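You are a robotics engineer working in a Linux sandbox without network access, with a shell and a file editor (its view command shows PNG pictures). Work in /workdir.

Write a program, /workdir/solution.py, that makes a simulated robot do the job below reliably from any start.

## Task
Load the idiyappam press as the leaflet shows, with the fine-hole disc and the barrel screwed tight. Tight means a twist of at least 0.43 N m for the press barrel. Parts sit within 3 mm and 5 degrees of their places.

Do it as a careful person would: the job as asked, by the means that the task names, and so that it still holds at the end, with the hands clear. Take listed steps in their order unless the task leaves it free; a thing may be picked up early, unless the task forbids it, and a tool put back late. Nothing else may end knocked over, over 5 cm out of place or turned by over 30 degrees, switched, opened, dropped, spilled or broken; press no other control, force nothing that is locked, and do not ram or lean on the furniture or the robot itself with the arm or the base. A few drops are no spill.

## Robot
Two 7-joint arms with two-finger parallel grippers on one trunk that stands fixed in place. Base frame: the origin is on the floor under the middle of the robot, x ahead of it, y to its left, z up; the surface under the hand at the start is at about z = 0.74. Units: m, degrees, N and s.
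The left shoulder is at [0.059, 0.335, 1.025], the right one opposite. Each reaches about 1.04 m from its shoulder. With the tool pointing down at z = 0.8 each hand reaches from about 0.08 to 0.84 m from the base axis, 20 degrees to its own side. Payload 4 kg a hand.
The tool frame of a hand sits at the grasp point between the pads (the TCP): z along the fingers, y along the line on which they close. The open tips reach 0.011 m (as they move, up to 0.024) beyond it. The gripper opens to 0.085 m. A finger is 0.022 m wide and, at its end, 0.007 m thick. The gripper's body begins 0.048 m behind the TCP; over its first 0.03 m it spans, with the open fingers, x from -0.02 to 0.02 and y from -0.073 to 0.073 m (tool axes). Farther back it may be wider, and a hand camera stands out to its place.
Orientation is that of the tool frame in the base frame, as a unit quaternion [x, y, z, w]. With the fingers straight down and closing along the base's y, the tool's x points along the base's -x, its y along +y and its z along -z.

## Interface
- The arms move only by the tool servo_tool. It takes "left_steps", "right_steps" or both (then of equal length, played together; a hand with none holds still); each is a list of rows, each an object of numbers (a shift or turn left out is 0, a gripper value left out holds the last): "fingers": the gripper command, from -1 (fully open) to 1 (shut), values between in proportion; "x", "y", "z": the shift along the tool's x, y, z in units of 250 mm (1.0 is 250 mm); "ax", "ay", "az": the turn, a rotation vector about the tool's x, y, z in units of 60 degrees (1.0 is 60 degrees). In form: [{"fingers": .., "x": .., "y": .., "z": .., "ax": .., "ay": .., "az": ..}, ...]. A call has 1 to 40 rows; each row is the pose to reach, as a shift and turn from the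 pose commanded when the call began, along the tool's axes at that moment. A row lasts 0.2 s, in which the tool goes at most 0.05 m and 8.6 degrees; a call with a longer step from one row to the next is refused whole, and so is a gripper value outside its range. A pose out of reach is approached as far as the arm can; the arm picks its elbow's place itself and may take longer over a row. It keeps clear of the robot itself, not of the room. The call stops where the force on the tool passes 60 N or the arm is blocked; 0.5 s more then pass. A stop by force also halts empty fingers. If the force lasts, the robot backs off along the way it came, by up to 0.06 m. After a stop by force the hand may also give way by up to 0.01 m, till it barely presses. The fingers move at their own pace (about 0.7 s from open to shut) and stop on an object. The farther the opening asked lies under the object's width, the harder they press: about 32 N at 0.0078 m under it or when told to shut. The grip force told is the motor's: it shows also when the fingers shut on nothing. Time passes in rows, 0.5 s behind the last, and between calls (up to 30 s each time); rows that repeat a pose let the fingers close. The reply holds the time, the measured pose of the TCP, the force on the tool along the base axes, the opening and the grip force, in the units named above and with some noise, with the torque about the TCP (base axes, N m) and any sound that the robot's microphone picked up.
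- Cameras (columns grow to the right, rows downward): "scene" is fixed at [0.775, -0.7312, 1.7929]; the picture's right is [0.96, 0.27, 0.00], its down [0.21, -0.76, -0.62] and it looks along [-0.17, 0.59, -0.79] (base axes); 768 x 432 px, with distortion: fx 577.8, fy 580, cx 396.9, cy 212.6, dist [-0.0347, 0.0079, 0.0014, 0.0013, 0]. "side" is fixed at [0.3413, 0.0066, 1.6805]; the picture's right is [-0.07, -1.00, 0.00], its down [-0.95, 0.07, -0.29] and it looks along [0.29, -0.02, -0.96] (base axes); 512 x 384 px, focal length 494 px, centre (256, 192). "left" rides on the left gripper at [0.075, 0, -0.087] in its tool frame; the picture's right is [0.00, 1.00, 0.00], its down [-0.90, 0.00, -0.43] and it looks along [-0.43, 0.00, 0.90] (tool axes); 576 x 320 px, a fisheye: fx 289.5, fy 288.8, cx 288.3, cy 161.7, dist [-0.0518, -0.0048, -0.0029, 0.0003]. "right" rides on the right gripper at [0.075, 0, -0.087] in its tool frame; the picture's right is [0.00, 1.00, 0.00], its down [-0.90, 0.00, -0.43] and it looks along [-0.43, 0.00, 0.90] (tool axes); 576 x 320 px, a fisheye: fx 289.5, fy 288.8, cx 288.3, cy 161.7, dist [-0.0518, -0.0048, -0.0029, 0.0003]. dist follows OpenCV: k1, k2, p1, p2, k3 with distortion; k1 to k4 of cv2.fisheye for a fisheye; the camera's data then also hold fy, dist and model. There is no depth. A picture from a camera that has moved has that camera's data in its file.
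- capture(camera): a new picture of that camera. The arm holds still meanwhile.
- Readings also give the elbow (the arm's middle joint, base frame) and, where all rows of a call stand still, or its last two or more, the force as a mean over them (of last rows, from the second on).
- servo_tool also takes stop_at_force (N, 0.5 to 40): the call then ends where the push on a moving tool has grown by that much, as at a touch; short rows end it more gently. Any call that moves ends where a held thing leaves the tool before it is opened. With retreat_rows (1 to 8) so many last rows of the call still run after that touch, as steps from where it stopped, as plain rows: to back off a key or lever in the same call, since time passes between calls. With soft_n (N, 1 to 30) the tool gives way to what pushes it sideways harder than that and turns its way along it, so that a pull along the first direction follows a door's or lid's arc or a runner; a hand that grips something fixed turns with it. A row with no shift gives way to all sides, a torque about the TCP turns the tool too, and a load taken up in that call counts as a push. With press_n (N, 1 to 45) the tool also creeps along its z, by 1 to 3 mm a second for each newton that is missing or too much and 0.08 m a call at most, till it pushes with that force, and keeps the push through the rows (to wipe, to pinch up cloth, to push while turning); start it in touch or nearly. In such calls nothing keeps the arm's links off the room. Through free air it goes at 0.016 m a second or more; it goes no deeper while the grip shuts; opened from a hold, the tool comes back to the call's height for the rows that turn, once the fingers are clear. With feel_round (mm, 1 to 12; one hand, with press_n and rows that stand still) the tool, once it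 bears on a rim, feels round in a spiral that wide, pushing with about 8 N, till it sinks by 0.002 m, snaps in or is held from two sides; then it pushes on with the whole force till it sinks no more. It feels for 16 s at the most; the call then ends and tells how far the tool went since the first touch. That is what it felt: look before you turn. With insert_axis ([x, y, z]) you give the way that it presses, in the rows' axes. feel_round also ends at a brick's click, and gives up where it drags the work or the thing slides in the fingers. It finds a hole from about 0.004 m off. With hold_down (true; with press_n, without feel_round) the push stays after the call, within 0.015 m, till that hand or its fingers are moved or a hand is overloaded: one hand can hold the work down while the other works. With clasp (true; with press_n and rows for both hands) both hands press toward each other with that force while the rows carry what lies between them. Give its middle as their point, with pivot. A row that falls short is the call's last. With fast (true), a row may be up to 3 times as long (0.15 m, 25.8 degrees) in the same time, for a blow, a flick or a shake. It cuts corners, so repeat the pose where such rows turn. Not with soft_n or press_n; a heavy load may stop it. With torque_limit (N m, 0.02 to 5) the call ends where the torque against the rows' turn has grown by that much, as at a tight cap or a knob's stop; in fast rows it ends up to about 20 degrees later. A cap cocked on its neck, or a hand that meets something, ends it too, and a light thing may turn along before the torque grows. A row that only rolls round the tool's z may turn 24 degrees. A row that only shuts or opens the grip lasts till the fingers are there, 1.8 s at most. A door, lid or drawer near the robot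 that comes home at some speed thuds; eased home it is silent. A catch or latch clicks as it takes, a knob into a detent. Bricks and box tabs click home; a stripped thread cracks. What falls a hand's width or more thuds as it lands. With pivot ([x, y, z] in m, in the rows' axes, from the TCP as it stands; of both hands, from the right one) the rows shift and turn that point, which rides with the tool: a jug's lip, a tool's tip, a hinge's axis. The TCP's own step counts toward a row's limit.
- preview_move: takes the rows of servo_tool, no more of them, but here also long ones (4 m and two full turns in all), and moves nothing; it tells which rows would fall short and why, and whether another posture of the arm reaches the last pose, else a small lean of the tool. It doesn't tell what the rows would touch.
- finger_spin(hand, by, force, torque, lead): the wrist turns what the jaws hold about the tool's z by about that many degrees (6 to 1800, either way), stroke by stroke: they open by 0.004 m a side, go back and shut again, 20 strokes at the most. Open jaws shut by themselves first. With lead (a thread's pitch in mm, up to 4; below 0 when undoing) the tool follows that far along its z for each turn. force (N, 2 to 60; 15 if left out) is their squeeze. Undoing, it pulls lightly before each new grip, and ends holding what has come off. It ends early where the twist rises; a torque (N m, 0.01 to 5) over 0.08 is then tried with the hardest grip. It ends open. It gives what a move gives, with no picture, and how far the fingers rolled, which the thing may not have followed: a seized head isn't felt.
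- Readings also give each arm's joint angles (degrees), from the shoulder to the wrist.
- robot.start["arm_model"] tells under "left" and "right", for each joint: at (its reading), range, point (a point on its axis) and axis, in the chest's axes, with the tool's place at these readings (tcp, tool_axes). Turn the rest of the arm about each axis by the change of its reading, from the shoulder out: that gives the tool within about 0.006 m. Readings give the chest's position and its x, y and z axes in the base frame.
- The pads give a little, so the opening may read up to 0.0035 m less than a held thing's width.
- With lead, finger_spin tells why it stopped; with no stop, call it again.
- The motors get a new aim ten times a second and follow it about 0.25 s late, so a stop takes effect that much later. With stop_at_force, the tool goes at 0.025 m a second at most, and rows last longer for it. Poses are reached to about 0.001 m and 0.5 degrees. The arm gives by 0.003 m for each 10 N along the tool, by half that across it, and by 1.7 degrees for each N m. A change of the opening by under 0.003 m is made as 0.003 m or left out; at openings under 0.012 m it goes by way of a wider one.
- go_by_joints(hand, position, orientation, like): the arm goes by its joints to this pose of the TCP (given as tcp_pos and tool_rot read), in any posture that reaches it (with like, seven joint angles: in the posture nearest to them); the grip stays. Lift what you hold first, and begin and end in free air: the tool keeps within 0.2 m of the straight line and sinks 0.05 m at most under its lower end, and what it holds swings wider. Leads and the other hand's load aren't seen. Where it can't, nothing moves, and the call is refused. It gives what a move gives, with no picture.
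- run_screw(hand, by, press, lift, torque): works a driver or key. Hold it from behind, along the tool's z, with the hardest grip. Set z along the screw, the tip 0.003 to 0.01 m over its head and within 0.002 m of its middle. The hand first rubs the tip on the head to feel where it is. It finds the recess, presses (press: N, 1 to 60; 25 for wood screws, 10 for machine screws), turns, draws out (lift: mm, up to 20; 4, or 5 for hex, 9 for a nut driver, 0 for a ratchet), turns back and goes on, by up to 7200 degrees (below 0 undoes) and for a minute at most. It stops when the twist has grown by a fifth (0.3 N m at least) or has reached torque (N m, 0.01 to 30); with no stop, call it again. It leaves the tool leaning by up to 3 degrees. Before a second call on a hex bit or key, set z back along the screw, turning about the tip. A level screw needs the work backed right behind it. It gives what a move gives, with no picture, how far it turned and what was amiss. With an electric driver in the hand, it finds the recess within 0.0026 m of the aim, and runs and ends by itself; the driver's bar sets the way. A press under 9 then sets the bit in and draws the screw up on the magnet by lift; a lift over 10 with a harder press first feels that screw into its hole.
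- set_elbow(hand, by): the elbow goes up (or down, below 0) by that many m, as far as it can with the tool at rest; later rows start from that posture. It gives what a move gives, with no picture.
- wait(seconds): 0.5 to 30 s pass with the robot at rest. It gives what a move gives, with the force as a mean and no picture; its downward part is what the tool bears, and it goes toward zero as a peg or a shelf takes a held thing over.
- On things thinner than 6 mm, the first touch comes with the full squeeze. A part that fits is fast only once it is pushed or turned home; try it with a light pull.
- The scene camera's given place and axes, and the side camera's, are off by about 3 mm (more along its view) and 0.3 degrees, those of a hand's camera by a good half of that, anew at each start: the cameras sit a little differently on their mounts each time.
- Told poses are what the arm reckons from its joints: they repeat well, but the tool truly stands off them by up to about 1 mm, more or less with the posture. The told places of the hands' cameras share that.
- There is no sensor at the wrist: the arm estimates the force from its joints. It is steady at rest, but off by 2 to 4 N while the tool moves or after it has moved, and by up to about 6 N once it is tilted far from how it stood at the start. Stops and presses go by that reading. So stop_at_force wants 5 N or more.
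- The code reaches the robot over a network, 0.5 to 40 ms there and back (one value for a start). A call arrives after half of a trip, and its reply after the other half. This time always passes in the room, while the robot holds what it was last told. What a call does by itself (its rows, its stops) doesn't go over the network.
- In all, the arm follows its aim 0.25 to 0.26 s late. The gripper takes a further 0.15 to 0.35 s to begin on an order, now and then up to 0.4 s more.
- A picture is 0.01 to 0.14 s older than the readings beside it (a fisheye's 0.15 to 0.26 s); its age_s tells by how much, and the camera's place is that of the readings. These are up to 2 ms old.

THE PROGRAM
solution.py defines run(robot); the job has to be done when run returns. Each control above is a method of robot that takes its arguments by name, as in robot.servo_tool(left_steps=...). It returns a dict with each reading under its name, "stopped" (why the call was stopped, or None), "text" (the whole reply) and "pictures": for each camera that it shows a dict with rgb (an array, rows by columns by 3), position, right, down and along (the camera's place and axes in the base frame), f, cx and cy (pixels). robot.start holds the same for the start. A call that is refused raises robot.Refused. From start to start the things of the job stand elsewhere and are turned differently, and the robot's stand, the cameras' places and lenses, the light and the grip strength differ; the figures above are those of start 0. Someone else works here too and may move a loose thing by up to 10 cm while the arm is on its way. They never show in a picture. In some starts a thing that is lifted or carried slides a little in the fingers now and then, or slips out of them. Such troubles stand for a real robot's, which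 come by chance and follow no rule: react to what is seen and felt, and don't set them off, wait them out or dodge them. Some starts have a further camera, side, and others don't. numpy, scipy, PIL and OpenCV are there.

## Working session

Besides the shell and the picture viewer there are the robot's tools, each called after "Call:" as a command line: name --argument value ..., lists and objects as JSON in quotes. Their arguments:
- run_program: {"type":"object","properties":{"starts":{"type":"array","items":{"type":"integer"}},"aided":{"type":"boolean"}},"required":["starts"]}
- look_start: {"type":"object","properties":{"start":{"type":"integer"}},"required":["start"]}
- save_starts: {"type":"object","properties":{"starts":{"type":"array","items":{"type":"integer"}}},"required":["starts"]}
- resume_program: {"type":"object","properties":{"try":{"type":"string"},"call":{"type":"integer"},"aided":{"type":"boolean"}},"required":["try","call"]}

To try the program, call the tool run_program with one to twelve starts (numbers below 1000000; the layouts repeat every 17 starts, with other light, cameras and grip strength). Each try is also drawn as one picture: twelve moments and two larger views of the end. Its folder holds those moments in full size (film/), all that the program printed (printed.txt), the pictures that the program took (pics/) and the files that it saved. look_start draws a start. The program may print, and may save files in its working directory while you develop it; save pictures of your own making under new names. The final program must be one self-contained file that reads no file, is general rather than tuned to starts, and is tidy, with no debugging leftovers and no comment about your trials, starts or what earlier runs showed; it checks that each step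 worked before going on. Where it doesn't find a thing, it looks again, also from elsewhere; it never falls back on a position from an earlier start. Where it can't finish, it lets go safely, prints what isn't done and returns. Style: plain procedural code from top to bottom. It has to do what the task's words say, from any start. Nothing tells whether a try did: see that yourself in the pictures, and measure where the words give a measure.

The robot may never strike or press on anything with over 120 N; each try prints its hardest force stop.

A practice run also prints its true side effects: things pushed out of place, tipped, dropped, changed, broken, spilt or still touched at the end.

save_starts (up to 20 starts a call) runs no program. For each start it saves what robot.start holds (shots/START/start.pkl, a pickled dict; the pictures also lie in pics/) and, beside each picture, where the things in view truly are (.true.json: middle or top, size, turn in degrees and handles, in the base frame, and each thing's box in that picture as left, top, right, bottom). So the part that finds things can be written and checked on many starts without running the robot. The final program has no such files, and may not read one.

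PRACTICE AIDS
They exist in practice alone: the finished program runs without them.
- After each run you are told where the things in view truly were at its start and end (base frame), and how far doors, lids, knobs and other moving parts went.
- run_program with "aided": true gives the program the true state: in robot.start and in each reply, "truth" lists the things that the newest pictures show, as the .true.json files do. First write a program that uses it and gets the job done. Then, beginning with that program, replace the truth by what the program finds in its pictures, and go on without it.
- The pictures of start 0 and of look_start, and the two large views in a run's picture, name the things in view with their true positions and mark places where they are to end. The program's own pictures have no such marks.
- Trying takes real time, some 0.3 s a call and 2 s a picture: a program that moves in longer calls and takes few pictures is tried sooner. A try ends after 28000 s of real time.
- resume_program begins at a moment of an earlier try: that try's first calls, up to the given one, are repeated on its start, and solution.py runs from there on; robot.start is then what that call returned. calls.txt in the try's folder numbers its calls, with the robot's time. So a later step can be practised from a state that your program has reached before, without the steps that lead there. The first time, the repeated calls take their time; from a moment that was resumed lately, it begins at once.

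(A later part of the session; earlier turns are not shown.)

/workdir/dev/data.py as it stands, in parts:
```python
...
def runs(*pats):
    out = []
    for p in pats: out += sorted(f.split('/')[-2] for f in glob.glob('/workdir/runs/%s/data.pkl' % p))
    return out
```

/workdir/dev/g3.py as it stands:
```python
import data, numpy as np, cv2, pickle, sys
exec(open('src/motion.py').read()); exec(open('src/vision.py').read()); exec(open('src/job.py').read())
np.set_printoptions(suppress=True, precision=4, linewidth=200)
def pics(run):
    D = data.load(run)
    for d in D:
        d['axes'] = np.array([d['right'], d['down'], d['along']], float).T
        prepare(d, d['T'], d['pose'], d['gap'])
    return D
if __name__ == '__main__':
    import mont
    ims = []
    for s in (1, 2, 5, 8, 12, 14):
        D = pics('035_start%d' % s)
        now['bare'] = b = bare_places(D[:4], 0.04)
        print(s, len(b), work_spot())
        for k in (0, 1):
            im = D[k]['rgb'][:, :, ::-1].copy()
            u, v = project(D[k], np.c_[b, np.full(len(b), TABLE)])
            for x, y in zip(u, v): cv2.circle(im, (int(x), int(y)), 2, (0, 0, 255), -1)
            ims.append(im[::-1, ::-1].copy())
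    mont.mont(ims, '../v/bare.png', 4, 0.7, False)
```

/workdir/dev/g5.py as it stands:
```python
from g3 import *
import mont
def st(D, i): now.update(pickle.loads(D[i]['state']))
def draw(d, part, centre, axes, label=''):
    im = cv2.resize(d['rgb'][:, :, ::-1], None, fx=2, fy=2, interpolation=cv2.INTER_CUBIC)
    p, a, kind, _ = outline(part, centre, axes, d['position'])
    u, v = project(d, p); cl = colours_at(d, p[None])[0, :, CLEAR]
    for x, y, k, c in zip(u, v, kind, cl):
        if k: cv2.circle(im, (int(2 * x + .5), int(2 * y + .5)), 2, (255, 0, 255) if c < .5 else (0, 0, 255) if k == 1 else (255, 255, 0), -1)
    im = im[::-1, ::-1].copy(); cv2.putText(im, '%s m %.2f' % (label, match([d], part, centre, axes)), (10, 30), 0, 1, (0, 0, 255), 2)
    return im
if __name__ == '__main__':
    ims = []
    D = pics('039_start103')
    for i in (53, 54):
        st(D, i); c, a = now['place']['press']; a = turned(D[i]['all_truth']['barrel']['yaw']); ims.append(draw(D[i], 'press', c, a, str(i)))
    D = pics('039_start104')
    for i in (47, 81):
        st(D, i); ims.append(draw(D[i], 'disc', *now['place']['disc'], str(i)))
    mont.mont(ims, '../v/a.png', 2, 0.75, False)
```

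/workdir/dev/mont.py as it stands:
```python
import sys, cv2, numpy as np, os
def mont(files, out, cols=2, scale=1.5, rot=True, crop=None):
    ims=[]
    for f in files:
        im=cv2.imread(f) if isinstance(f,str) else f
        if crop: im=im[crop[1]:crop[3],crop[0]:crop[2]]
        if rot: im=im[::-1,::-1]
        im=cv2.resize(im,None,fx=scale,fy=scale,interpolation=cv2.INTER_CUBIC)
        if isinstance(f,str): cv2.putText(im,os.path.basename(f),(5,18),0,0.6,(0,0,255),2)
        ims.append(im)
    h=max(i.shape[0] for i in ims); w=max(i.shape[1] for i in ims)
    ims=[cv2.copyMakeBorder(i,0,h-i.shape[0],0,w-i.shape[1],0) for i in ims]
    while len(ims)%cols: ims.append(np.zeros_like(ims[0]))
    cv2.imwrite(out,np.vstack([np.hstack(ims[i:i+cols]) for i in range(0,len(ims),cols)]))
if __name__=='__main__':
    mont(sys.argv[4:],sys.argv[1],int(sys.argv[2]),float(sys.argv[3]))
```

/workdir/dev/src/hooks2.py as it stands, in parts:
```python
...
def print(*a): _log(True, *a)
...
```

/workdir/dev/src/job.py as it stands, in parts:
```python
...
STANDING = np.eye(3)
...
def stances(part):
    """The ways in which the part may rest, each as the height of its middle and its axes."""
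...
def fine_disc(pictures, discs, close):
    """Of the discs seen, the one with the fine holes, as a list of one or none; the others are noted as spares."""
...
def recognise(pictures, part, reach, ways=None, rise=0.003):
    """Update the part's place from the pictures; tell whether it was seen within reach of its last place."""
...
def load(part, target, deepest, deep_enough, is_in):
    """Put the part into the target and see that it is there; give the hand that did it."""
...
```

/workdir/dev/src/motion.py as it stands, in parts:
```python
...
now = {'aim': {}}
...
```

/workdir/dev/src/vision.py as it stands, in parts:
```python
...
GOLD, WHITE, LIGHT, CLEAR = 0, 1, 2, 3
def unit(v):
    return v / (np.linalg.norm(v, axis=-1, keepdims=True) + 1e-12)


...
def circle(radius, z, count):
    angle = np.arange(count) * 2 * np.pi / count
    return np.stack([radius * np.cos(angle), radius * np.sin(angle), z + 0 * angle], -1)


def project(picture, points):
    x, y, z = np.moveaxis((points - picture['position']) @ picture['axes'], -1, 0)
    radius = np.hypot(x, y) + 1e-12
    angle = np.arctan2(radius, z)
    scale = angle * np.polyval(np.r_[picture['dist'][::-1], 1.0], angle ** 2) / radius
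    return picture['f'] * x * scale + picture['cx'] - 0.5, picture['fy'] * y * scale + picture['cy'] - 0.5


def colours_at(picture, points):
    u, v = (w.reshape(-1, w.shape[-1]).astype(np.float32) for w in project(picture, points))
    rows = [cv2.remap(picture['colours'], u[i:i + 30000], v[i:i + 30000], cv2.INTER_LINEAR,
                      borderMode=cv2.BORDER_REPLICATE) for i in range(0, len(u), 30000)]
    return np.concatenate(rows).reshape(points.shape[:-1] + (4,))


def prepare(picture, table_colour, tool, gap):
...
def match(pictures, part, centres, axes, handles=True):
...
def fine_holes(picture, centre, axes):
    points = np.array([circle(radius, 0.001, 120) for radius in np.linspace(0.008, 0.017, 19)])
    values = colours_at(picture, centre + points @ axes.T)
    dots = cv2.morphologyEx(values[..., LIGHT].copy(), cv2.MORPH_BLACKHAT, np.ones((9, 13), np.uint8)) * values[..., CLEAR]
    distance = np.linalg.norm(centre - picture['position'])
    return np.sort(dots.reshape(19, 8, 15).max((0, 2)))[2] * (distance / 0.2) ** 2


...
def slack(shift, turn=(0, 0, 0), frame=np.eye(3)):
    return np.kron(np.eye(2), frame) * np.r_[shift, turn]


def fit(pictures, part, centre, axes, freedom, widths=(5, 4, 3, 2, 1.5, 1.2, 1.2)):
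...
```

Call:
run_program --starts '[183,194,195,196,197,198,199,1000,1001,1002,1003,1004]' --aided true

```text
start 183: the program ran to its end; ended at 157 s after 128 calls; force stops 0; side effects: none; picture: runs/056_start183/film.png
truly, at the start (base frame, m): press ring middle [0.633, -0.03, 0.751], turned -75.0 degrees; fine-hole disc middle [0.604, 0.21, 0.757], turned -94.0 degrees; dough roll middle [0.607, -0.187, 0.77], turned -99.0 degrees; press plunger middle [0.699, -0.243, 0.795], turned -99.0 degrees; press barrel middle [0.709, 0.201, 0.791], turned -94.0 degrees; slot disc middle [0.599, 0.14, 0.757], turned -94.0 degrees; star disc middle [0.61, 0.279, 0.757], turned -94.0 degrees; green tray middle [0.655, -0.235, 0.745], turned -99.0 degrees; blue tray middle [0.659, 0.205, 0.748], turned -94.0 degrees
truly, at the end (base frame, m): press ring middle [0.452, -0.002, 0.751], turned -64.0 degrees; fine-hole disc middle [0.604, 0.21, 0.757], turned -94.0 degrees; dough roll middle [0.607, -0.187, 0.77], turned -99.0 degrees; press plunger middle [0.699, -0.243, 0.795], turned -99.0 degrees; press barrel middle [0.709, 0.201, 0.791], turned -94.0 degrees; star disc middle [0.61, 0.279, 0.757], turned -94.0 degrees; slot disc middle [0.599, 0.14, 0.757], turned -94.0 degrees; green tray middle [0.655, -0.235, 0.745], turned -99.0 degrees; blue tray middle [0.659, 0.205, 0.748], turned -94.0 degrees
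  34.7 call 18 hunt right ring from pick<set_ring
!50 r shift_held<carry<set_ring stopped in row 4 (right hand): the held thing left the tool; the comma []
LOST 11 ring gap 0.0348 {'centre': [0.69, -0.058, 0.751], 'tilt': 0}
  49.5 call 34 put_down right ring from set_ring
 121.3 call 100 hunt left disc from find<pick<load<load_disc
 135.8 call 113 hunt left disc from find<pick<load<load_disc
Stopped: the disc is not to be found. Not done: laying the fine-hole disc in the ring; setting the barrel in the ring; screwing the barrel tight; putting in the dough; resting the plunger on the dough.
END 157 s, 128 calls, 47 pictures

start 194: the program ran to its end; ended at 744 s after 544 calls; force stops 0; side effects: none; picture: runs/056_start194/film.png
truly, at the start (base frame, m): press ring middle [0.577, -0.037, 0.751], turned -115.0 degrees; fine-hole disc middle [0.556, 0.187, 0.757], turned -87.0 degrees; dough roll middle [0.564, -0.188, 0.77], turned -100.0 degrees; press plunger middle [0.656, -0.244, 0.795], turned -100.0 degrees; press barrel middle [0.66, 0.192, 0.791], turned -87.0 degrees; green tray middle [0.612, -0.237, 0.745], turned -100.0 degrees; slot disc middle [0.559, 0.117, 0.757], turned -87.0 degrees; star disc middle [0.552, 0.257, 0.757], turned -87.0 degrees; blue tray middle [0.61, 0.19, 0.748], turned -87.0 degrees; leaflet middle [0.87, -0.032, 0.873], turned -91.0 degrees
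truly, at the end (base frame, m): press ring middle [0.463, -0.007, 0.751], turned 115.0 degrees; fine-hole disc middle [0.462, -0.007, 0.745], turned 62.0 degrees; dough roll middle [0.463, -0.008, 0.772], turned -97.0 degrees; press plunger middle [0.463, -0.007, 0.849], turned -52.0 degrees; press barrel middle [0.463, -0.008, 0.794], turned 127.0 degrees; star disc middle [0.544, 0.259, 0.757], turned -87.0 degrees; green tray middle [0.612, -0.236, 0.745], turned -100.0 degrees; blue tray middle [0.602, 0.191, 0.748], turned -87.0 degrees; slot disc middle [0.551, 0.119, 0.757], turned -87.0 degrees
!123 l shift_held<carry<bring_over<insert stopped in row 4 (left hand): the held thing left the tool; the comman []
LOST 32 disc gap 0.0437 {'centre': [0.521, 0.192, 0.755], 'tilt': 7}
 123.0 call 96 put_down left disc from load<load_disc
 126.1 call 98 hunt left disc from load<load_disc
 146.3 call 115 hunt left disc from pick<load<load_disc
 157.4 call 127 pinch_up_disc left from close_on<pick<load<load_disc
 166.0 call 132 hunt left disc from pick<load<load_disc
 177.4 call 144 pinch_up_disc left from close_on<pick<load<load_disc
 187.3 call 149 hunt left disc from pick<load<load_disc
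 200.7 call 162 pinch_up_disc left from close_on<pick<load<load_disc
 213.3 call 169 hunt left disc from pick<load<load_disc
 225.9 call 182 pinch_up_disc left from close_on<pick<load<load_disc
 236.5 call 188 put_down left disc from pick<load<load_disc
 248.2 call 199 hunt left disc from pick<load<load_disc
 257.6 call 210 pinch_up_disc left from close_on<pick<load<load_disc
!266 l shift_held<carry<bring_over<insert stopped in row 4 (left hand): the held thing left the tool; the comman []
LOST 62 disc gap 0.0437 {'centre': [0.45, 0.197, 0.741], 'tilt': 0}
 266.3 call 217 put_down left disc from load<load_disc
 269.7 call 219 hunt left disc from load<load_disc
 285.1 call 234 pinch_up_disc left from close_on<pick<load<load_disc
!295 l shift_held<carry<bring_over<insert stopped in row 5 (left hand): the held thing left the tool; the comman []
LOST 68 disc gap 0.0443 {'centre': [0.451, 0.198, 0.741], 'tilt': 0}
 295.4 call 242 put_down left disc from load<load_disc
 298.6 call 244 hunt left disc from load<load_disc
 316.6 call 260 pinch_up_disc left from close_on<pick<load<load_disc
TWIST 0.85
The press is loaded.
END 744 s, 544 calls, 137 pictures

start 195: the program ran to its end; ended at 631 s after 456 calls; force stops 0; side effects: none; picture: runs/056_start195/film.png
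truly, at the start (base frame, m): press ring middle [0.66, -0.072, 0.751], turned -95.0 degrees; fine-hole disc middle [0.59, 0.14, 0.757], turned -97.0 degrees; dough roll middle [0.603, -0.249, 0.77], turned -91.0 degrees; press plunger middle [0.702, -0.29, 0.795], turned -91.0 degrees; press barrel middle [0.694, 0.128, 0.791], turned -97.0 degrees; slot disc middle [0.581, 0.071, 0.757], turned -97.0 degrees; star disc middle [0.598, 0.21, 0.757], turned -97.0 degrees; green tray middle [0.657, -0.29, 0.745], turned -91.0 degrees; blue tray middle [0.644, 0.134, 0.748], turned -97.0 degrees
truly, at the end (base frame, m): press ring middle [0.453, 0.002, 0.751], turned 132.0 degrees; fine-hole disc middle [0.453, 0.001, 0.745], turned -133.0 degrees; dough roll middle [0.453, 0.0, 0.772], turned -91.0 degrees; press plunger middle [0.452, 0.002, 0.849], turned -55.0 degrees; press barrel middle [0.453, 0.002, 0.794], turned 124.0 degrees; star disc middle [0.598, 0.21, 0.757], turned -97.0 degrees; green tray middle [0.657, -0.29, 0.745], turned -91.0 degrees; slot disc middle [0.582, 0.071, 0.757], turned -97.0 degrees; blue tray middle [0.644, 0.134, 0.748], turned -97.0 degrees
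  35.3 call 19 hunt right ring from pick<set_ring
!124 l shift_held<carry<bring_over<insert stopped in row 4 (left hand): the held thing left the tool; the comman []
LOST 34 disc gap 0.0444 {'centre': [0.536, 0.129, 0.752], 'tilt': 17}
 123.5 call 102 put_down left disc from load<load_disc
 126.5 call 104 hunt left disc from load<load_disc
 139.4 call 117 pinch_up_disc left from close_on<pick<load<load_disc
 149.7 call 123 put_down left disc from pick<load<load_disc
 160.7 call 133 hunt left disc from pick<load<load_disc
 174.7 call 147 pinch_up_disc left from close_on<pick<load<load_disc
TWIST 0.9
HELD 98 plunger False [ 0.7025 -0.2913  0.794 ] err [ 0.5 -0.3 -1. ] foot err [ 1.  -0.9] yaw err -0.5 tilt 1.0/0 m 0.91 off [-1.   0.6 54.4]
 549.4 call 400 put_down right plunger from load<load_plunger
 557.1 call 404 hunt right plunger from load<load_plunger
The press is loaded.
END 630 s, 456 calls, 119 pictures

start 196: the program ran to its end; ended at 518 s after 363 calls; force stops 0; side effects: none; picture: runs/056_start196/film.png
truly, at the start (base frame, m): press ring middle [0.652, 0.045, 0.751], turned -77.0 degrees; fine-hole disc middle [0.608, 0.253, 0.757], turned -86.0 degrees; dough roll middle [0.612, -0.15, 0.77], turned -102.0 degrees; press plunger middle [0.702, -0.209, 0.795], turned -102.0 degrees; press barrel middle [0.712, 0.261, 0.791], turned -86.0 degrees; star disc middle [0.602, 0.323, 0.757], turned -86.0 degrees; slot disc middle [0.613, 0.183, 0.757], turned -86.0 degrees; green tray middle [0.658, -0.2, 0.745], turned -102.0 degrees; blue tray middle [0.662, 0.257, 0.748], turned -86.0 degrees
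truly, at the end (base frame, m): press ring middle [0.464, -0.015, 0.751], turned 151.0 degrees; fine-hole disc middle [0.463, -0.015, 0.745], turned 165.0 degrees; dough roll middle [0.464, -0.014, 0.772], turned -101.0 degrees; press plunger middle [0.464, -0.015, 0.849], turned -55.0 degrees; press barrel middle [0.464, -0.015, 0.794], turned 125.0 degrees; star disc middle [0.602, 0.323, 0.757], turned -86.0 degrees; slot disc middle [0.613, 0.183, 0.757], turned -86.0 degrees; blue tray middle [0.662, 0.257, 0.748], turned -86.0 degrees; green tray middle [0.658, -0.2, 0.745], turned -101.0 degrees
TWIST 0.92
The press is loaded.
END 518 s, 363 calls, 90 pictures

start 197: the program ran to its end; ended at 543 s after 392 calls; force stops 0; side effects: none; picture: runs/056_start197/film.png
truly, at the start (base frame, m): press ring middle [0.696, -0.036, 0.751], turned -84.0 degrees; fine-hole disc middle [0.658, 0.185, 0.757], turned -83.0 degrees; dough roll middle [0.668, -0.196, 0.77], turned -91.0 degrees; press plunger middle [0.767, -0.237, 0.795], turned -91.0 degrees; press barrel middle [0.762, 0.198, 0.791], turned -83.0 degrees; star disc middle [0.649, 0.254, 0.757], turned -83.0 degrees; slot disc middle [0.666, 0.115, 0.757], turned -83.0 degrees; blue tray middle [0.712, 0.192, 0.748], turned -83.0 degrees; green tray middle [0.722, -0.236, 0.745], turned -91.0 degrees
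truly, at the end (base frame, m): press ring middle [0.468, -0.01, 0.751], turned 137.0 degrees; fine-hole disc middle [0.467, -0.01, 0.745], turned 159.0 degrees; dough roll middle [0.468, -0.01, 0.772], turned -93.0 degrees; press plunger middle [0.467, -0.01, 0.849], turned -60.0 degrees; press barrel middle [0.468, -0.01, 0.794], turned 118.0 degrees; star disc middle [0.649, 0.254, 0.757], turned -83.0 degrees; slot disc middle [0.666, 0.115, 0.757], turned -83.0 degrees; green tray middle [0.722, -0.236, 0.745], turned -91.0 degrees; blue tray middle [0.712, 0.192, 0.748], turned -83.0 degrees
TWIST 0.8
The press is loaded.
END 543 s, 392 calls, 102 pictures

start 198: the program ran to its end; ended at 538 s after 366 calls; force stops 0; side effects: none; picture: runs/056_start198/film.png
truly, at the start (base frame, m): press ring middle [0.661, -0.079, 0.751], turned -104.0 degrees; fine-hole disc middle [0.6, 0.117, 0.757], turned -77.0 degrees; dough roll middle [0.607, -0.247, 0.77], turned -89.0 degrees; press plunger middle [0.708, -0.285, 0.795], turned -89.0 degrees; press barrel middle [0.702, 0.141, 0.791], turned -77.0 degrees; star disc middle [0.584, 0.185, 0.757], turned -77.0 degrees; slot disc middle [0.616, 0.049, 0.757], turned -77.0 degrees; blue tray middle [0.653, 0.129, 0.748], turned -77.0 degrees; green tray middle [0.663, -0.286, 0.745], turned -89.0 degrees
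truly, at the end (base frame, m): press ring middle [0.465, -0.007, 0.751], turned 115.0 degrees; fine-hole disc middle [0.464, -0.007, 0.745], turned 153.0 degrees; dough roll middle [0.464, -0.008, 0.772], turned -95.0 degrees; press plunger middle [0.464, -0.007, 0.849], turned -61.0 degrees; press barrel middle [0.465, -0.007, 0.794], turned 117.0 degrees; star disc middle [0.584, 0.185, 0.757], turned -77.0 degrees; green tray middle [0.663, -0.286, 0.745], turned -89.0 degrees; blue tray middle [0.654, 0.129, 0.748], turned -77.0 degrees; slot disc middle [0.616, 0.049, 0.757], turned -77.0 degrees
TWIST 0.82
The press is loaded.
END 538 s, 366 calls, 91 pictures

start 199: the program ran to its end; ended at 1121 s after 892 calls; force stops 0; side effects: none; picture: runs/056_start199/film.png
truly, at the start (base frame, m): press ring middle [0.665, -0.065, 0.751], turned -92.0 degrees; fine-hole disc middle [0.602, 0.174, 0.757], turned -103.0 degrees; dough roll middle [0.582, -0.245, 0.77], turned -74.0 degrees; press plunger middle [0.689, -0.255, 0.795], turned -74.0 degrees; press barrel middle [0.705, 0.151, 0.791], turned -103.0 degrees; slot disc middle [0.587, 0.106, 0.757], turned -103.0 degrees; star disc middle [0.618, 0.243, 0.757], turned -103.0 degrees; blue tray middle [0.656, 0.162, 0.748], turned -103.0 degrees; green tray middle [0.646, -0.268, 0.745], turned -74.0 degrees
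truly, at the end (base frame, m): press ring middle [0.453, -0.002, 0.751], turned 110.0 degrees; fine-hole disc middle [0.452, -0.001, 0.745], turned 15.0 degrees; dough roll middle [0.454, -0.001, 0.772], turned -75.0 degrees; press plunger middle [0.453, -0.002, 0.849], turned -55.0 degrees; press barrel middle [0.453, -0.002, 0.794], turned 124.0 degrees; star disc middle [0.612, 0.244, 0.757], turned -103.0 degrees; green tray middle [0.646, -0.268, 0.745], turned -74.0 degrees; slot disc middle [0.581, 0.107, 0.757], turned -103.0 degrees; blue tray middle [0.65, 0.163, 0.748], turned -103.0 degrees
load<load_disc
 382.8 call 327 hunt left ring from bring_over<insert<load<load_disc
!385 l travel<hunt<bring_over<insert stopped in row 6 (left hand): the held thing left the tool; the comman ['heard: thud']
LOST 104 disc gap 0.0423 {'centre': [0.444, 0.058, 0.741], 'tilt': 0}
 391.4 call 335 put_down left disc from load<load_disc
 394.9 call 337 hunt left disc from load<load_disc
 405.1 call 349 pinch_up_disc left from close_on<pick<load<load_disc
 413.8 call 354 hunt left disc from pick<load<load_disc
 431.4 call 370 pinch_up_disc left from close_on<pick<load<load_disc
 439.4 call 375 hunt left disc from pick<load<load_disc
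 450.3 call 387 pinch_up_disc left from close_on<pick<load<load_disc
 466.6 call 403 hunt left ring from bring_over<insert<load<load_disc
!473 l travel<hunt<bring_over<insert stopped in row 1 (left hand): the held thing left the tool; the comman []
LOST 125 disc gap 0.0447 {'centre': [0.465, 0.032, 0.741], 'tilt': 0}
 473.8 call 411 put_down left disc from load<load_disc
 477.3 call 413 hunt left disc from load<load_disc
 488.4 call 424 pinch_up_disc left from close_on<pick<load<load_disc
!500 l shift_held<carry<bring_over<insert stopped in row 5 (left hand): the held thing left the tool; the comman []
LOST 131 disc gap 0.0444 {'centre': [0.464, 0.032, 0.741], 'tilt': 0}
 499.6 call 432 put_down left disc from load<load_disc
 502.8 call 434 hunt left disc from load<load_disc
 522.8 call 452 pinch_up_disc left from close_on<pick<load<load_disc
LOST 136 disc gap 0.0471 {'centre': [0.478, 0.033, 0.741], 'tilt': 0}
 535.1 call 460 hunt left disc from pick<load<load_disc
 549.7 call 474 pinch_up_disc left from close_on<pick<load<load_disc
 562.1 call 481 hunt left disc from pick<load<load_disc
 574.6 call 493 pinch_up_disc left from close_on<pick<load<load_disc
 592.8 call 511 hunt left ring from bring_over<insert<load<load_disc
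!599 l travel<hunt<bring_over<insert stopped in row 4 (left hand): the held thing left the tool; the comman ['heard: thud']
LOST 154 disc gap 0.042 {'centre': [0.499, 0.057, 0.747], 'tilt': 14}
 599.2 call 518 put_down left disc from load<load_disc
 605.6 call 523 hunt left disc from load<load_disc
 616.1 call 534 pinch_up_disc left from close_on<pick<load<load_disc
 627.8 call 540 put_down left disc from pick<load<load_disc
 639.8 call 551 hunt left disc from pick<load<load_disc
 653.9 call 565 pinch_up_disc left from close_on<pick<load<load_disc
TWIST 0.88
The press is loaded.
END 1121 s, 892 calls, 245 pictures

start 1000: the program ran to its end; ended at 536 s after 381 calls; force stops 0; side effects: none; picture: runs/056_start1000/film.png
truly, at the start (base frame, m): press ring middle [0.694, 0.087, 0.751], turned -105.0 degrees; fine-hole disc middle [0.645, 0.326, 0.757], turned -97.0 degrees; dough roll middle [0.65, -0.096, 0.77], turned -81.0 degrees; press plunger middle [0.756, -0.12, 0.795], turned -81.0 degrees; press barrel middle [0.749, 0.313, 0.791], turned -97.0 degrees; green tray middle [0.711, -0.127, 0.745], turned -81.0 degrees; slot disc middle [0.636, 0.257, 0.757], turned -97.0 degrees; star disc middle [0.654, 0.395, 0.757], turned -97.0 degrees; blue tray middle [0.7, 0.319, 0.748], turned -97.0 degrees
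truly, at the end (base frame, m): press ring middle [0.457, 0.0, 0.751], turned 113.0 degrees; fine-hole disc middle [0.456, 0.0, 0.745], turned 155.0 degrees; dough roll middle [0.456, 0.001, 0.772], turned -74.0 degrees; press plunger middle [0.456, 0.0, 0.849], turned -63.0 degrees; press barrel middle [0.457, 0.0, 0.794], turned 115.0 degrees; slot disc middle [0.636, 0.257, 0.757], turned -97.0 degrees; star disc middle [0.654, 0.395, 0.757], turned -97.0 degrees; blue tray middle [0.7, 0.319, 0.748], turned -97.0 degrees; green tray middle [0.711, -0.127, 0.745], turned -81.0 degrees
TWIST 0.88
The press is loaded.
END 536 s, 381 calls, 95 pictures

start 1001: the program ran to its end; ended at 559 s after 383 calls; force stops 0; side effects: none; picture: runs/056_start1001/film.png
truly, at the start (base frame, m): press ring middle [0.684, 0.081, 0.751], turned -100.0 degrees; fine-hole disc middle [0.645, 0.327, 0.757], turned -95.0 degrees; dough roll middle [0.642, -0.075, 0.77], turned -87.0 degrees; press plunger middle [0.744, -0.109, 0.795], turned -87.0 degrees; press barrel middle [0.749, 0.318, 0.791], turned -95.0 degrees; star disc middle [0.651, 0.396, 0.757], turned -95.0 degrees; slot disc middle [0.639, 0.257, 0.757], turned -95.0 degrees; blue tray middle [0.699, 0.322, 0.748], turned -95.0 degrees; green tray middle [0.699, -0.112, 0.745], turned -87.0 degrees
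truly, at the end (base frame, m): press ring middle [0.467, -0.002, 0.751], turned 115.0 degrees; fine-hole disc middle [0.466, -0.002, 0.745], turned 152.0 degrees; dough roll middle [0.466, -0.003, 0.772], turned -91.0 degrees; press plunger middle [0.466, -0.002, 0.849], turned -66.0 degrees; press barrel middle [0.467, -0.002, 0.794], turned 113.0 degrees; slot disc middle [0.639, 0.257, 0.757], turned -95.0 degrees; star disc middle [0.65, 0.396, 0.757], turned -95.0 degrees; blue tray middle [0.699, 0.322, 0.748], turned -95.0 degrees; green tray middle [0.699, -0.112, 0.745], turned -87.0 degrees
 116.3 call 76 hunt left disc from find<pick<load<load_disc
TWIST 0.72
The press is loaded.
END 559 s, 383 calls, 97 pictures

start 1002: the program ran to its end; ended at 547 s after 385 calls; force stops 0; side effects: none; picture: runs/056_start1002/film.png
truly, at the start (base frame, m): press ring middle [0.568, 0.011, 0.751], turned -83.0 degrees; fine-hole disc middle [0.552, 0.23, 0.757], turned -87.0 degrees; dough roll middle [0.564, -0.14, 0.77], turned -93.0 degrees; press plunger middle [0.661, -0.186, 0.795], turned -93.0 degrees; press barrel middle [0.657, 0.236, 0.791], turned -87.0 degrees; star disc middle [0.549, 0.3, 0.757], turned -87.0 degrees; blue tray middle [0.607, 0.233, 0.748], turned -87.0 degrees; slot disc middle [0.556, 0.16, 0.757], turned -87.0 degrees; green tray middle [0.617, -0.183, 0.745], turned -93.0 degrees; leaflet middle [0.854, 0.028, 0.873], turned -92.0 degrees
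truly, at the end (base frame, m): press ring middle [0.455, -0.005, 0.751], turned 136.0 degrees; fine-hole disc middle [0.455, -0.005, 0.745], turned 167.0 degrees; dough roll middle [0.455, -0.004, 0.772], turned -111.0 degrees; press plunger middle [0.455, -0.005, 0.849], turned -54.0 degrees; press barrel middle [0.455, -0.005, 0.794], turned 125.0 degrees; star disc middle [0.548, 0.3, 0.757], turned -87.0 degrees; slot disc middle [0.556, 0.16, 0.757], turned -87.0 degrees; blue tray middle [0.607, 0.233, 0.748], turned -87.0 degrees; green tray middle [0.617, -0.183, 0.745], turned -93.0 degrees
  37.6 call 18 hunt left ring from pick<set_ring
!56 l shift_held<carry<set_ring stopped in row 4 (left hand): the held thing left the tool; the comman []
LOST 13 ring gap 0.0209 {'centre': [0.558, 0.001, 0.751], 'tilt': 0}
  56.0 call 38 put_down left ring from set_ring
  61.7 call 43 hunt left ring from find<set_ring
TWIST 1.09
The press is loaded.
END 547 s, 385 calls, 98 pictures

start 1003: the program ran to its end; ended at 526 s after 376 calls; force stops 0; side effects: none; picture: runs/056_start1003/film.png
truly, at the start (base frame, m): press ring middle [0.661, 0.002, 0.751], turned -84.0 degrees; fine-hole disc middle [0.603, 0.219, 0.757], turned -95.0 degrees; dough roll middle [0.621, -0.192, 0.77], turned -91.0 degrees; press plunger middle [0.72, -0.233, 0.795], turned -91.0 degrees; press barrel middle [0.707, 0.21, 0.791], turned -95.0 degrees; slot disc middle [0.597, 0.149, 0.757], turned -95.0 degrees; star disc middle [0.609, 0.289, 0.757], turned -95.0 degrees; blue tray middle [0.658, 0.214, 0.748], turned -95.0 degrees; green tray middle [0.675, -0.233, 0.745], turned -91.0 degrees
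truly, at the end (base frame, m): press ring middle [0.454, -0.001, 0.751], turned 135.0 degrees; fine-hole disc middle [0.454, -0.002, 0.745], turned 159.0 degrees; dough roll middle [0.454, 0.0, 0.772], turned -93.0 degrees; press plunger middle [0.454, -0.001, 0.849], turned -62.0 degrees; press barrel middle [0.454, -0.001, 0.794], turned 117.0 degrees; slot disc middle [0.597, 0.149, 0.757], turned -95.0 degrees; blue tray middle [0.657, 0.214, 0.748], turned -95.0 degrees; green tray middle [0.675, -0.233, 0.745], turned -91.0 degrees
TWIST 0.76
The press is loaded.
END 526 s, 376 calls, 93 pictures

start 1004: the program ran to its end; ended at 554 s after 388 calls; force stops 0; side effects: none; picture: runs/056_start1004/film.png
truly, at the start (base frame, m): press ring middle [0.598, -0.04, 0.751], turned -112.0 degrees; fine-hole disc middle [0.551, 0.212, 0.757], turned -95.0 degrees; dough roll middle [0.56, -0.189, 0.77], turned -102.0 degrees; press plunger middle [0.65, -0.249, 0.795], turned -102.0 degrees; press barrel middle [0.656, 0.203, 0.791], turned -95.0 degrees; green tray middle [0.606, -0.239, 0.745], turned -102.0 degrees; slot disc middle [0.545, 0.143, 0.757], turned -95.0 degrees; star disc middle [0.558, 0.282, 0.757], turned -95.0 degrees; blue tray middle [0.606, 0.207, 0.748], turned -95.0 degrees; leaflet middle [0.856, -0.051, 0.873], turned -91.0 degrees
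truly, at the end (base frame, m): press ring middle [0.472, -0.001, 0.751], turned -66.0 degrees; fine-hole disc middle [0.471, -0.001, 0.745], turned -21.0 degrees; dough roll middle [0.471, -0.001, 0.772], turned -102.0 degrees; press plunger middle [0.471, -0.001, 0.849], turned -60.0 degrees; press barrel middle [0.472, -0.001, 0.794], turned -62.0 degrees; star disc middle [0.558, 0.282, 0.757], turned -95.0 degrees; slot disc middle [0.545, 0.143, 0.757], turned -95.0 degrees; green tray middle [0.606, -0.239, 0.745], turned -102.0 degrees; blue tray middle [0.606, 0.207, 0.748], turned -95.0 degrees
!45 r shift_held<carry<set_ring stopped in row 4 (right hand): the held thing left the tool; the comma []
LOST 8 ring gap 0.0435 {'centre': [0.564, -0.028, 0.751], 'tilt': 0}
  45.0 call 26 put_down right ring from set_ring
TWIST 0.85
The press is loaded.
END 554 s, 388 calls, 94 pictures
```

```bash
cd /workdir/runs/056_start183; grep -E "SEEN|CALIB|call [0-9]+ hunt" full.txt | grep -E "disc|CALIB" | cut -c1-170; cd /workdir/dev; cat > g14.py <<'E'
from g5 import *
D = pics('056_start183')
G = fine_disc.__globals__
old = fine_disc
def fd(pictures, discs, close):
    for s, c, a in discs: print('    cand', c, '%.2f' % s, [round(float(fine_holes(p, c, a)), 3) for p in pictures], 'close' if close else '')
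    return old(pictures, discs, close)
G['fine_disc'] = fd
ims = []
for i in range(len(D)):
    if 'find<pick<load' in D[i]['tag'] and 'disc' in str(D[i]['tag']) + 'disc' and i > 28:
        st(D, i); print(i, D[i]['tag'], D[i]['pose'], 'plain', now['plain'])
        if 'view' in D[i]['tag']:
            print(recognise([D[i]], 'disc', 0.015)); ims.append(D[i]['rgb'][::-1, ::-1, ::-1].copy())
        elif 'hunt' in D[i-1]['tag']: print(recognise(D[i-1:i+1], 'disc', 0.14, stances('disc')))
mont.mont(ims, '../v/a.png', 2, 1.3, False)
E
python g14.py | cut -c1-200 | head -50
```

```text
SEEN 3 disc 0.45 [0.6031 0.2116 0.7593] err [-0.9  1.6  2.3] foot err [-0.9  1.6] yaw err -0.0 tilt 0.0/0 m 1.00 survey
CALIBRATE right [-2.2373 -0.4708  5.4321] [ 0.4522 -0.0018  0.751 ] err [0.2 0.2 0. ] foot err [0.2 0.2] yaw err 0.0 tilt 0.0/0
CALIBRATE left [ 0.3287 -0.4381 -1.3403] [ 0.451  -0.0012  0.751 ] err [-1.   0.8  0. ] foot err [-1.   0.8] yaw err 0.0 tilt 0.0/0
UNSEEN 34 disc 0.015 [0.6031 0.2116 0.7593] err [-0.9  1.6  2.3] foot err [-0.9  1.6] yaw err -0.0 tilt 0.0/0 m 1.00 find<pick<load<load_disc
 121.3 call 100 hunt left disc from find<pick<load<load_disc
UNSEEN 36 disc 0.14 [0.6031 0.2116 0.7593] err [-0.9  1.6  2.3] foot err [-0.9  1.6] yaw err -0.0 tilt 0.0/0 m 1.00 hunt<find<pick<load
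UNSEEN 37 disc 0.2 [0.6031 0.2116 0.7593] err [-0.9  1.6  2.3] foot err [-0.9  1.6] yaw err -0.0 tilt 0.0/0 m 1.00 hunt<find<pick<load
UNSEEN 38 disc 0.3 [0.6031 0.2116 0.7593] err [-0.9  1.6  2.3] foot err [-0.9  1.6] yaw err -0.0 tilt 0.0/0 m 1.00 hunt<find<pick<load
SEEN 39 disc 0.4 [0.5978 0.1403 0.7532] err [ -6.2 -69.7  -3.8] foot err [ -6.1 -69.7] yaw err -0.0 tilt 5.5/0 m 0.90 hunt<find<pick<load
UNSEEN 40 disc 0.015 [0.5978 0.1403 0.7532] err [ -6.2 -69.7  -3.8] foot err [ -6.1 -69.7] yaw err -0.0 tilt 5.5/0 m 1.00 find<pick<load<load_disc
 135.8 call 113 hunt left disc from find<pick<load<load_disc
UNSEEN 42 disc 0.14 [0.5978 0.1403 0.7532] err [ -6.2 -69.7  -3.8] foot err [ -6.1 -69.7] yaw err -0.0 tilt 5.5/0 m 1.00 hunt<find<pick<load
UNSEEN 43 disc 0.2 [0.5978 0.1403 0.7532] err [ -6.2 -69.7  -3.8] foot err [ -6.1 -69.7] yaw err -0.0 tilt 5.5/0 m 1.00 hunt<find<pick<load
UNSEEN 44 disc 0.3 [0.5978 0.1403 0.7532] err [ -6.2 -69.7  -3.8] foot err [ -6.1 -69.7] yaw err -0.0 tilt 5.5/0 m 1.00 hunt<find<pick<load
UNSEEN 45 disc 0.4 [0.5978 0.1403 0.7532] err [ -6.2 -69.7  -3.8] foot err [ -6.1 -69.7] yaw err -0.0 tilt 5.5/0 m 1.00 hunt<find<pick<load
UNSEEN 46 disc 0.4 [0.5978 0.1403 0.7532] err [ -6.2 -69.7  -3.8] foot err [ -6.1 -69.7] yaw err -0.0 tilt 5.5/0 m 1.00 hunt<find<pick<load
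34 view<find<pick<load [ 0.626   0.238   0.8846 50.1584 -0.1038 -0.0486] plain []
    cand [0.6033 0.2103 0.7552] 1.00 [0.166] close
False
35 hunt<find<pick<load [ 0.6239  0.1819  0.9701 10.0983  0.094   0.2384] plain [array([0.6033, 0.2103, 0.7552])]
36 hunt<find<pick<load [ 0.5834  0.272   1.0003 10.0983 -0.1041 -0.1242] plain [array([0.6033, 0.2103, 0.7552])]
    cand [0.6027 0.2102 0.7572] 1.00 [0.175, 0.119] 
    cand [0.6085 0.2801 0.7555] 1.00 [0.038, 0.039] 
    cand [0.6092 0.2807 0.7527] 1.00 [0.038, 0.042] 
    cand [0.6034 0.2103 0.7539] 1.00 [0.18, 0.129] 
    cand [0.5973 0.1412 0.7584] 0.90 [0.047, 0.06] 
    cand [0.5981 0.1405 0.7548] 0.94 [0.046, 0.062] 
False
37 hunt<find<pick<load [ 0.6428  0.1511  1.0195  9.9842 -0.2284 -0.0199] plain [array([0.6033, 0.2103, 0.7552])]
    cand [0.6031 0.21   0.7562] 1.00 [0.131, 0.148] 
    cand [0.6091 0.2802 0.7547] 1.00 [0.036, 0.046] 
    cand [0.6096 0.2807 0.7521] 1.00 [0.037, 0.049] 
    cand [0.6036 0.2101 0.7537] 1.00 [0.126, 0.153] 
    cand [0.5982 0.1403 0.7553] 0.92 [0.061, 0.083] 
    cand [0.5987 0.1399 0.7522] 0.95 [0.061, 0.086] 
False
38 hunt<find<pick<load [ 0.5234  0.2115  1.05   10.0983 -0.1041 -0.1242] plain [array([0.6033, 0.2103, 0.7552])]
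    cand [0.5975 0.14   0.7548] 1.00 [0.09, 0.06] 
    cand [0.6031 0.2102 0.7539] 1.00 [0.149, 0.12] 
    cand [0.6087 0.2802 0.7541] 1.00 [0.049, 0.058] 
    cand [0.5982 0.1398 0.7515] 1.00 [0.092, 0.058] 
    cand [0.6038 0.2105 0.7508] 1.00 [0.157, 0.107] 
    cand [0.6095 0.2812 0.7508] 1.00 [0.047, 0.057] 
False
39 hunt<find<pick<load [ 0.6038  0.3323  1.0796 10.0983 -0.3324 -0.1444] plain [array([0.6033, 0.2103, 0.7552])]
    cand [0.6032 0.2102 0.7543] 1.00 [0.114, 0.151] 
    cand [0.6093 0.2803 0.7533] 1.00 [0.057, 0.044] 
    cand [0.6045 0.21   0.7499] 1.00 [0.119, 0.13] 
    cand [0.6103 0.2806 0.75  ] 1.00 [0.059, 0.043] 
    cand [0.5996 0.1387 0.7476] 0.88 [0.064, 0.097] 
    cand [0.5978 0.1403 0.7533] 0.90 [0.061, 0.154] 
True
40 view<find<pick<load [ 0.6041  0.1748  0.8846 79.8605 -0.0735  0.0879] plain [array([0.6033, 0.2103, 0.7552])]
    cand [0.5978 0.1407 0.754 ] 1.00 [0.027] close
False
41 hunt<find<pick<load [0.6179 0.1101 0.9701 9.87   0.1142 0.0099] plain [array([0.6033, 0.2103, 0.7552]), array([0.5978, 0.1407, 0.754 ])]
42 hunt<find<pick<load [ 0.5777  0.2003  1.0002  9.9842  0.2383 -0.0942] plain [array([0.6033, 0.2103, 0.7552]), array([0.5978, 0.1407, 0.754 ])]
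    cand [0.5974 0.1403 0.7578] 1.00 [0.063, 0.038] 
    cand [0.6029 0.2101 0.757 ] 1.00 [0.135, 0.115] 
    cand [0.6084 0.2798 0.7566] 1.00 [0.048, 0.063] 
    cand [0.6035 0.2107 0.7543] 1.00 [0.132, 0.118] 
    cand [0.5982 0.1405 0.7538] 1.00 [0.06, 0.041] 
    cand [0.6091 0.281  0.7538] 1.00 [0.051, 0.066] 
False
43 hunt<find<pick<load [ 0.6379  0.0797  1.0195  9.9842 -0.1242  0.1042] plain [array([0.6033, 0.2103, 0.7552]), array([0.5978, 0.1407, 0.754 ])]
    cand [0.5972 0.1405 0.758 ] 1.00 [0.039, 0.088] 
```

View /workdir/v/a.png

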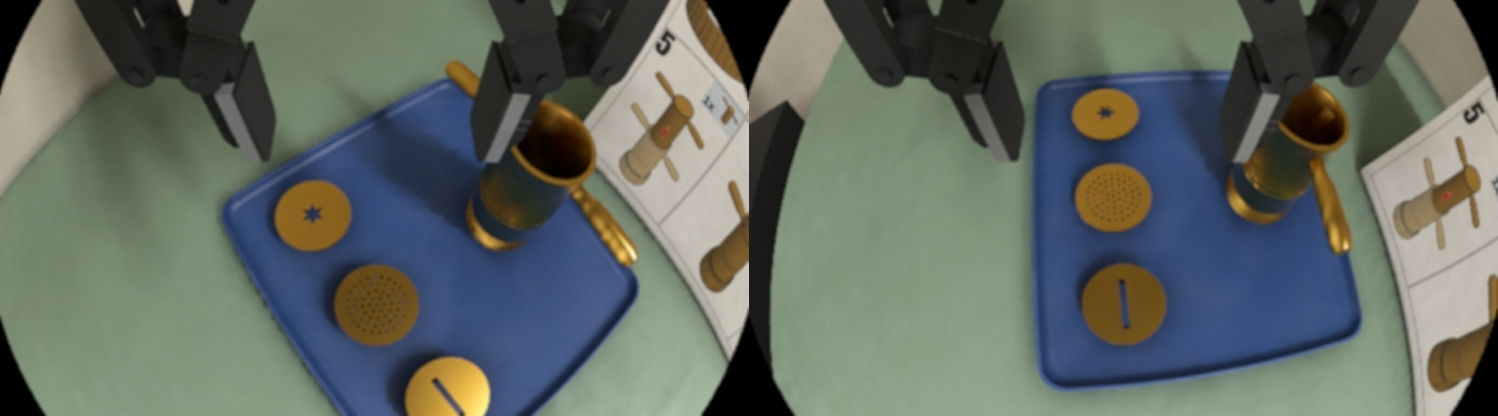

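```bash
cd /workdir/dev; cat > g17.py <<'E'
# patches of the three discs in all recorded pictures
from g5 import *
out = []
pts = np.array([circle(radius, 0.001, 120) for radius in np.linspace(0.008, 0.017, 19)])
for run in data.runs(*sys.argv[2:]):
    D = data.load(run)
    for i, d in enumerate(D):
        if 'still_held' in d['tag'] or 'calibrate' in d['tag'] or 'grip_barrel' in d['tag']: continue
        todo = []
        for name in ('disc', 'star disc', 'slot disc'):
            t = d['truth'].get(name)
            if not t or t['tilt'] not in (0, 180): continue
            c = np.array(t['centre'], float)
            if name == 'disc' and abs(c[2] - 0.745) < 0.0015 and 'disc_is_in' not in d['tag'] and abs(c[0] - 0.45) < 0.03 and 'find<disc' not in d['tag']: continue
            d['axes'] = np.array([d['right'], d['down'], d['along']], float).T
            u, v = project(d, c)
            if not (40 < u < 536 and 30 < v < 290): continue
            todo.append((name, c))
        if not todo: continue
        prepare(d, d['T'], d['pose'], d['gap'])
        for name, c in todo:
            inring = abs(c[2] - 0.745) < 0.0015
            if not inring:
                c, a = fit([d], 'disc', c, STANDING, slack((0.01, 0.01, 0.003)))
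                if match([d], 'disc', c, a) < 0.8: continue
            val = colours_at(d, c + pts)
            if val[..., CLEAR].mean() < 0.9: continue
            out.append((run, i, d['tag'], name, inring, c, np.linalg.norm(c - d['position']), np.degrees(np.arccos(-unit(c - d['position'])[2])), val.astype(np.float16)))
pickle.dump(out, open(sys.argv[1], 'wb')); print(len(out))
E
(python g17.py ../v/p1.pkl '047_*' '050_*' '051_*' '056_*' & python g17.py ../v/p2.pkl '052_*' '054_*' '055_*' '04[0-6]_*'; wait)
cat > g18.py <<'E'
import pickle, numpy as np, cv2
P = pickle.load(open('../v/p1.pkl', 'rb')) + pickle.load(open('../v/p2.pkl', 'rb'))
def measure(val, dist, w, k=2):
    val = val.astype(np.float32)
    im = (val[..., 2] + w * val[..., 0]).copy()
    dots = cv2.morphologyEx(im, cv2.MORPH_BLACKHAT, np.ones((9, 13), np.uint8)) * val[..., 3]
    return np.sort(dots.reshape(19, 8, 15).max((0, 2)))[k] * (dist / 0.2) ** 2
for w, k in ((0, 2), (0.3, 2), (0.6, 2), (0.6, 1), (0.6, 0), (1.0, 1)):
    print('w', w, 'k', k)
    M = np.array([measure(p[8], p[6], w, k) for p in P])
    for lab, sel in (('view', lambda p: p[2].startswith('view<find<pick') and p[7] < 22 and not p[4]), ('low', lambda p: p[6] < 0.17 and p[2].startswith('pick')), ('far', lambda p: p[2].startswith(('hunt', 'survey'))), ('ring', lambda p: p[4])):
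        pos = M[[i for i, p in enumerate(P) if sel(p) and p[3] == 'disc']]; neg = M[[i for i, p in enumerate(P) if sel(p) and p[3] != 'disc']]
        print('   %5s pos %4d' % (lab, len(pos)), np.percentile(pos, (0, 1, 5, 50)).round(3), 'neg %4d' % len(neg), np.percentile(neg, (50, 95, 99, 100)).round(3) if len(neg) else '')
E
python g18.py
```

```text
1756
2169
w 0 k 2
    view pos  131 [0.168 0.193 0.232 0.353] neg   14 [0.041 0.089 0.089 0.089]
     low pos  128 [0.174 0.182 0.211 0.28 ] neg  118 [0.019 0.032 0.035 0.039]
     far pos  653 [0.08  0.099 0.12  0.262] neg 1414 [0.113 0.222 0.283 0.366]
    ring pos   82 [0.192 0.203 0.241 0.375] neg    0 
w 0.3 k 2
    view pos  131 [0.144 0.149 0.176 0.281] neg   14 [0.043 0.072 0.074 0.075]
     low pos  128 [0.138 0.159 0.172 0.247] neg  118 [0.016 0.023 0.027 0.031]
     far pos  653 [0.054 0.071 0.091 0.187] neg 1414 [0.139 0.294 0.366 0.44 ]
    ring pos   82 [0.132 0.143 0.178 0.286] neg    0 
w 0.6 k 2
    view pos  131 [0.113 0.147 0.164 0.249] neg   14 [0.044 0.085 0.091 0.092]
     low pos  128 [0.118 0.125 0.145 0.222] neg  118 [0.015 0.02  0.028 0.04 ]
     far pos  653 [0.043 0.06  0.083 0.152] neg 1414 [0.317 0.585 0.666 0.798]
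    ring pos   82 [0.103 0.104 0.13  0.203] neg    0 
w 0.6 k 1
    view pos  131 [0.113 0.136 0.151 0.236] neg   14 [0.036 0.08  0.082 0.082]
     low pos  128 [0.114 0.117 0.135 0.209] neg  118 [0.012 0.017 0.024 0.035]
     far pos  653 [0.035 0.053 0.071 0.135] neg 1414 [0.258 0.489 0.577 0.667]
    ring pos   82 [0.088 0.097 0.121 0.185] neg    0 
w 0.6 k 0
    view pos  131 [0.1   0.124 0.14  0.221] neg   14 [0.026 0.073 0.079 0.08 ]
     low pos  128 [0.103 0.112 0.124 0.196] neg  118 [0.01  0.014 0.018 0.023]
     far pos  653 [0.026 0.042 0.055 0.113] neg 1414 [0.183 0.398 0.473 0.553]
    ring pos   82 [0.087 0.087 0.11  0.176] neg    0 
w 1.0 k 1
    view pos  131 [0.076 0.101 0.127 0.279] neg   14 [0.054 0.12  0.129 0.131]
     low pos  128 [0.07  0.082 0.106 0.177] neg  118 [0.013 0.021 0.04  0.048]
     far pos  653 [0.045 0.058 0.075 0.159] neg 1414 [0.45  0.848 0.969 1.164]
    ring pos   82 [0.074 0.074 0.082 0.13 ] neg    0 
```

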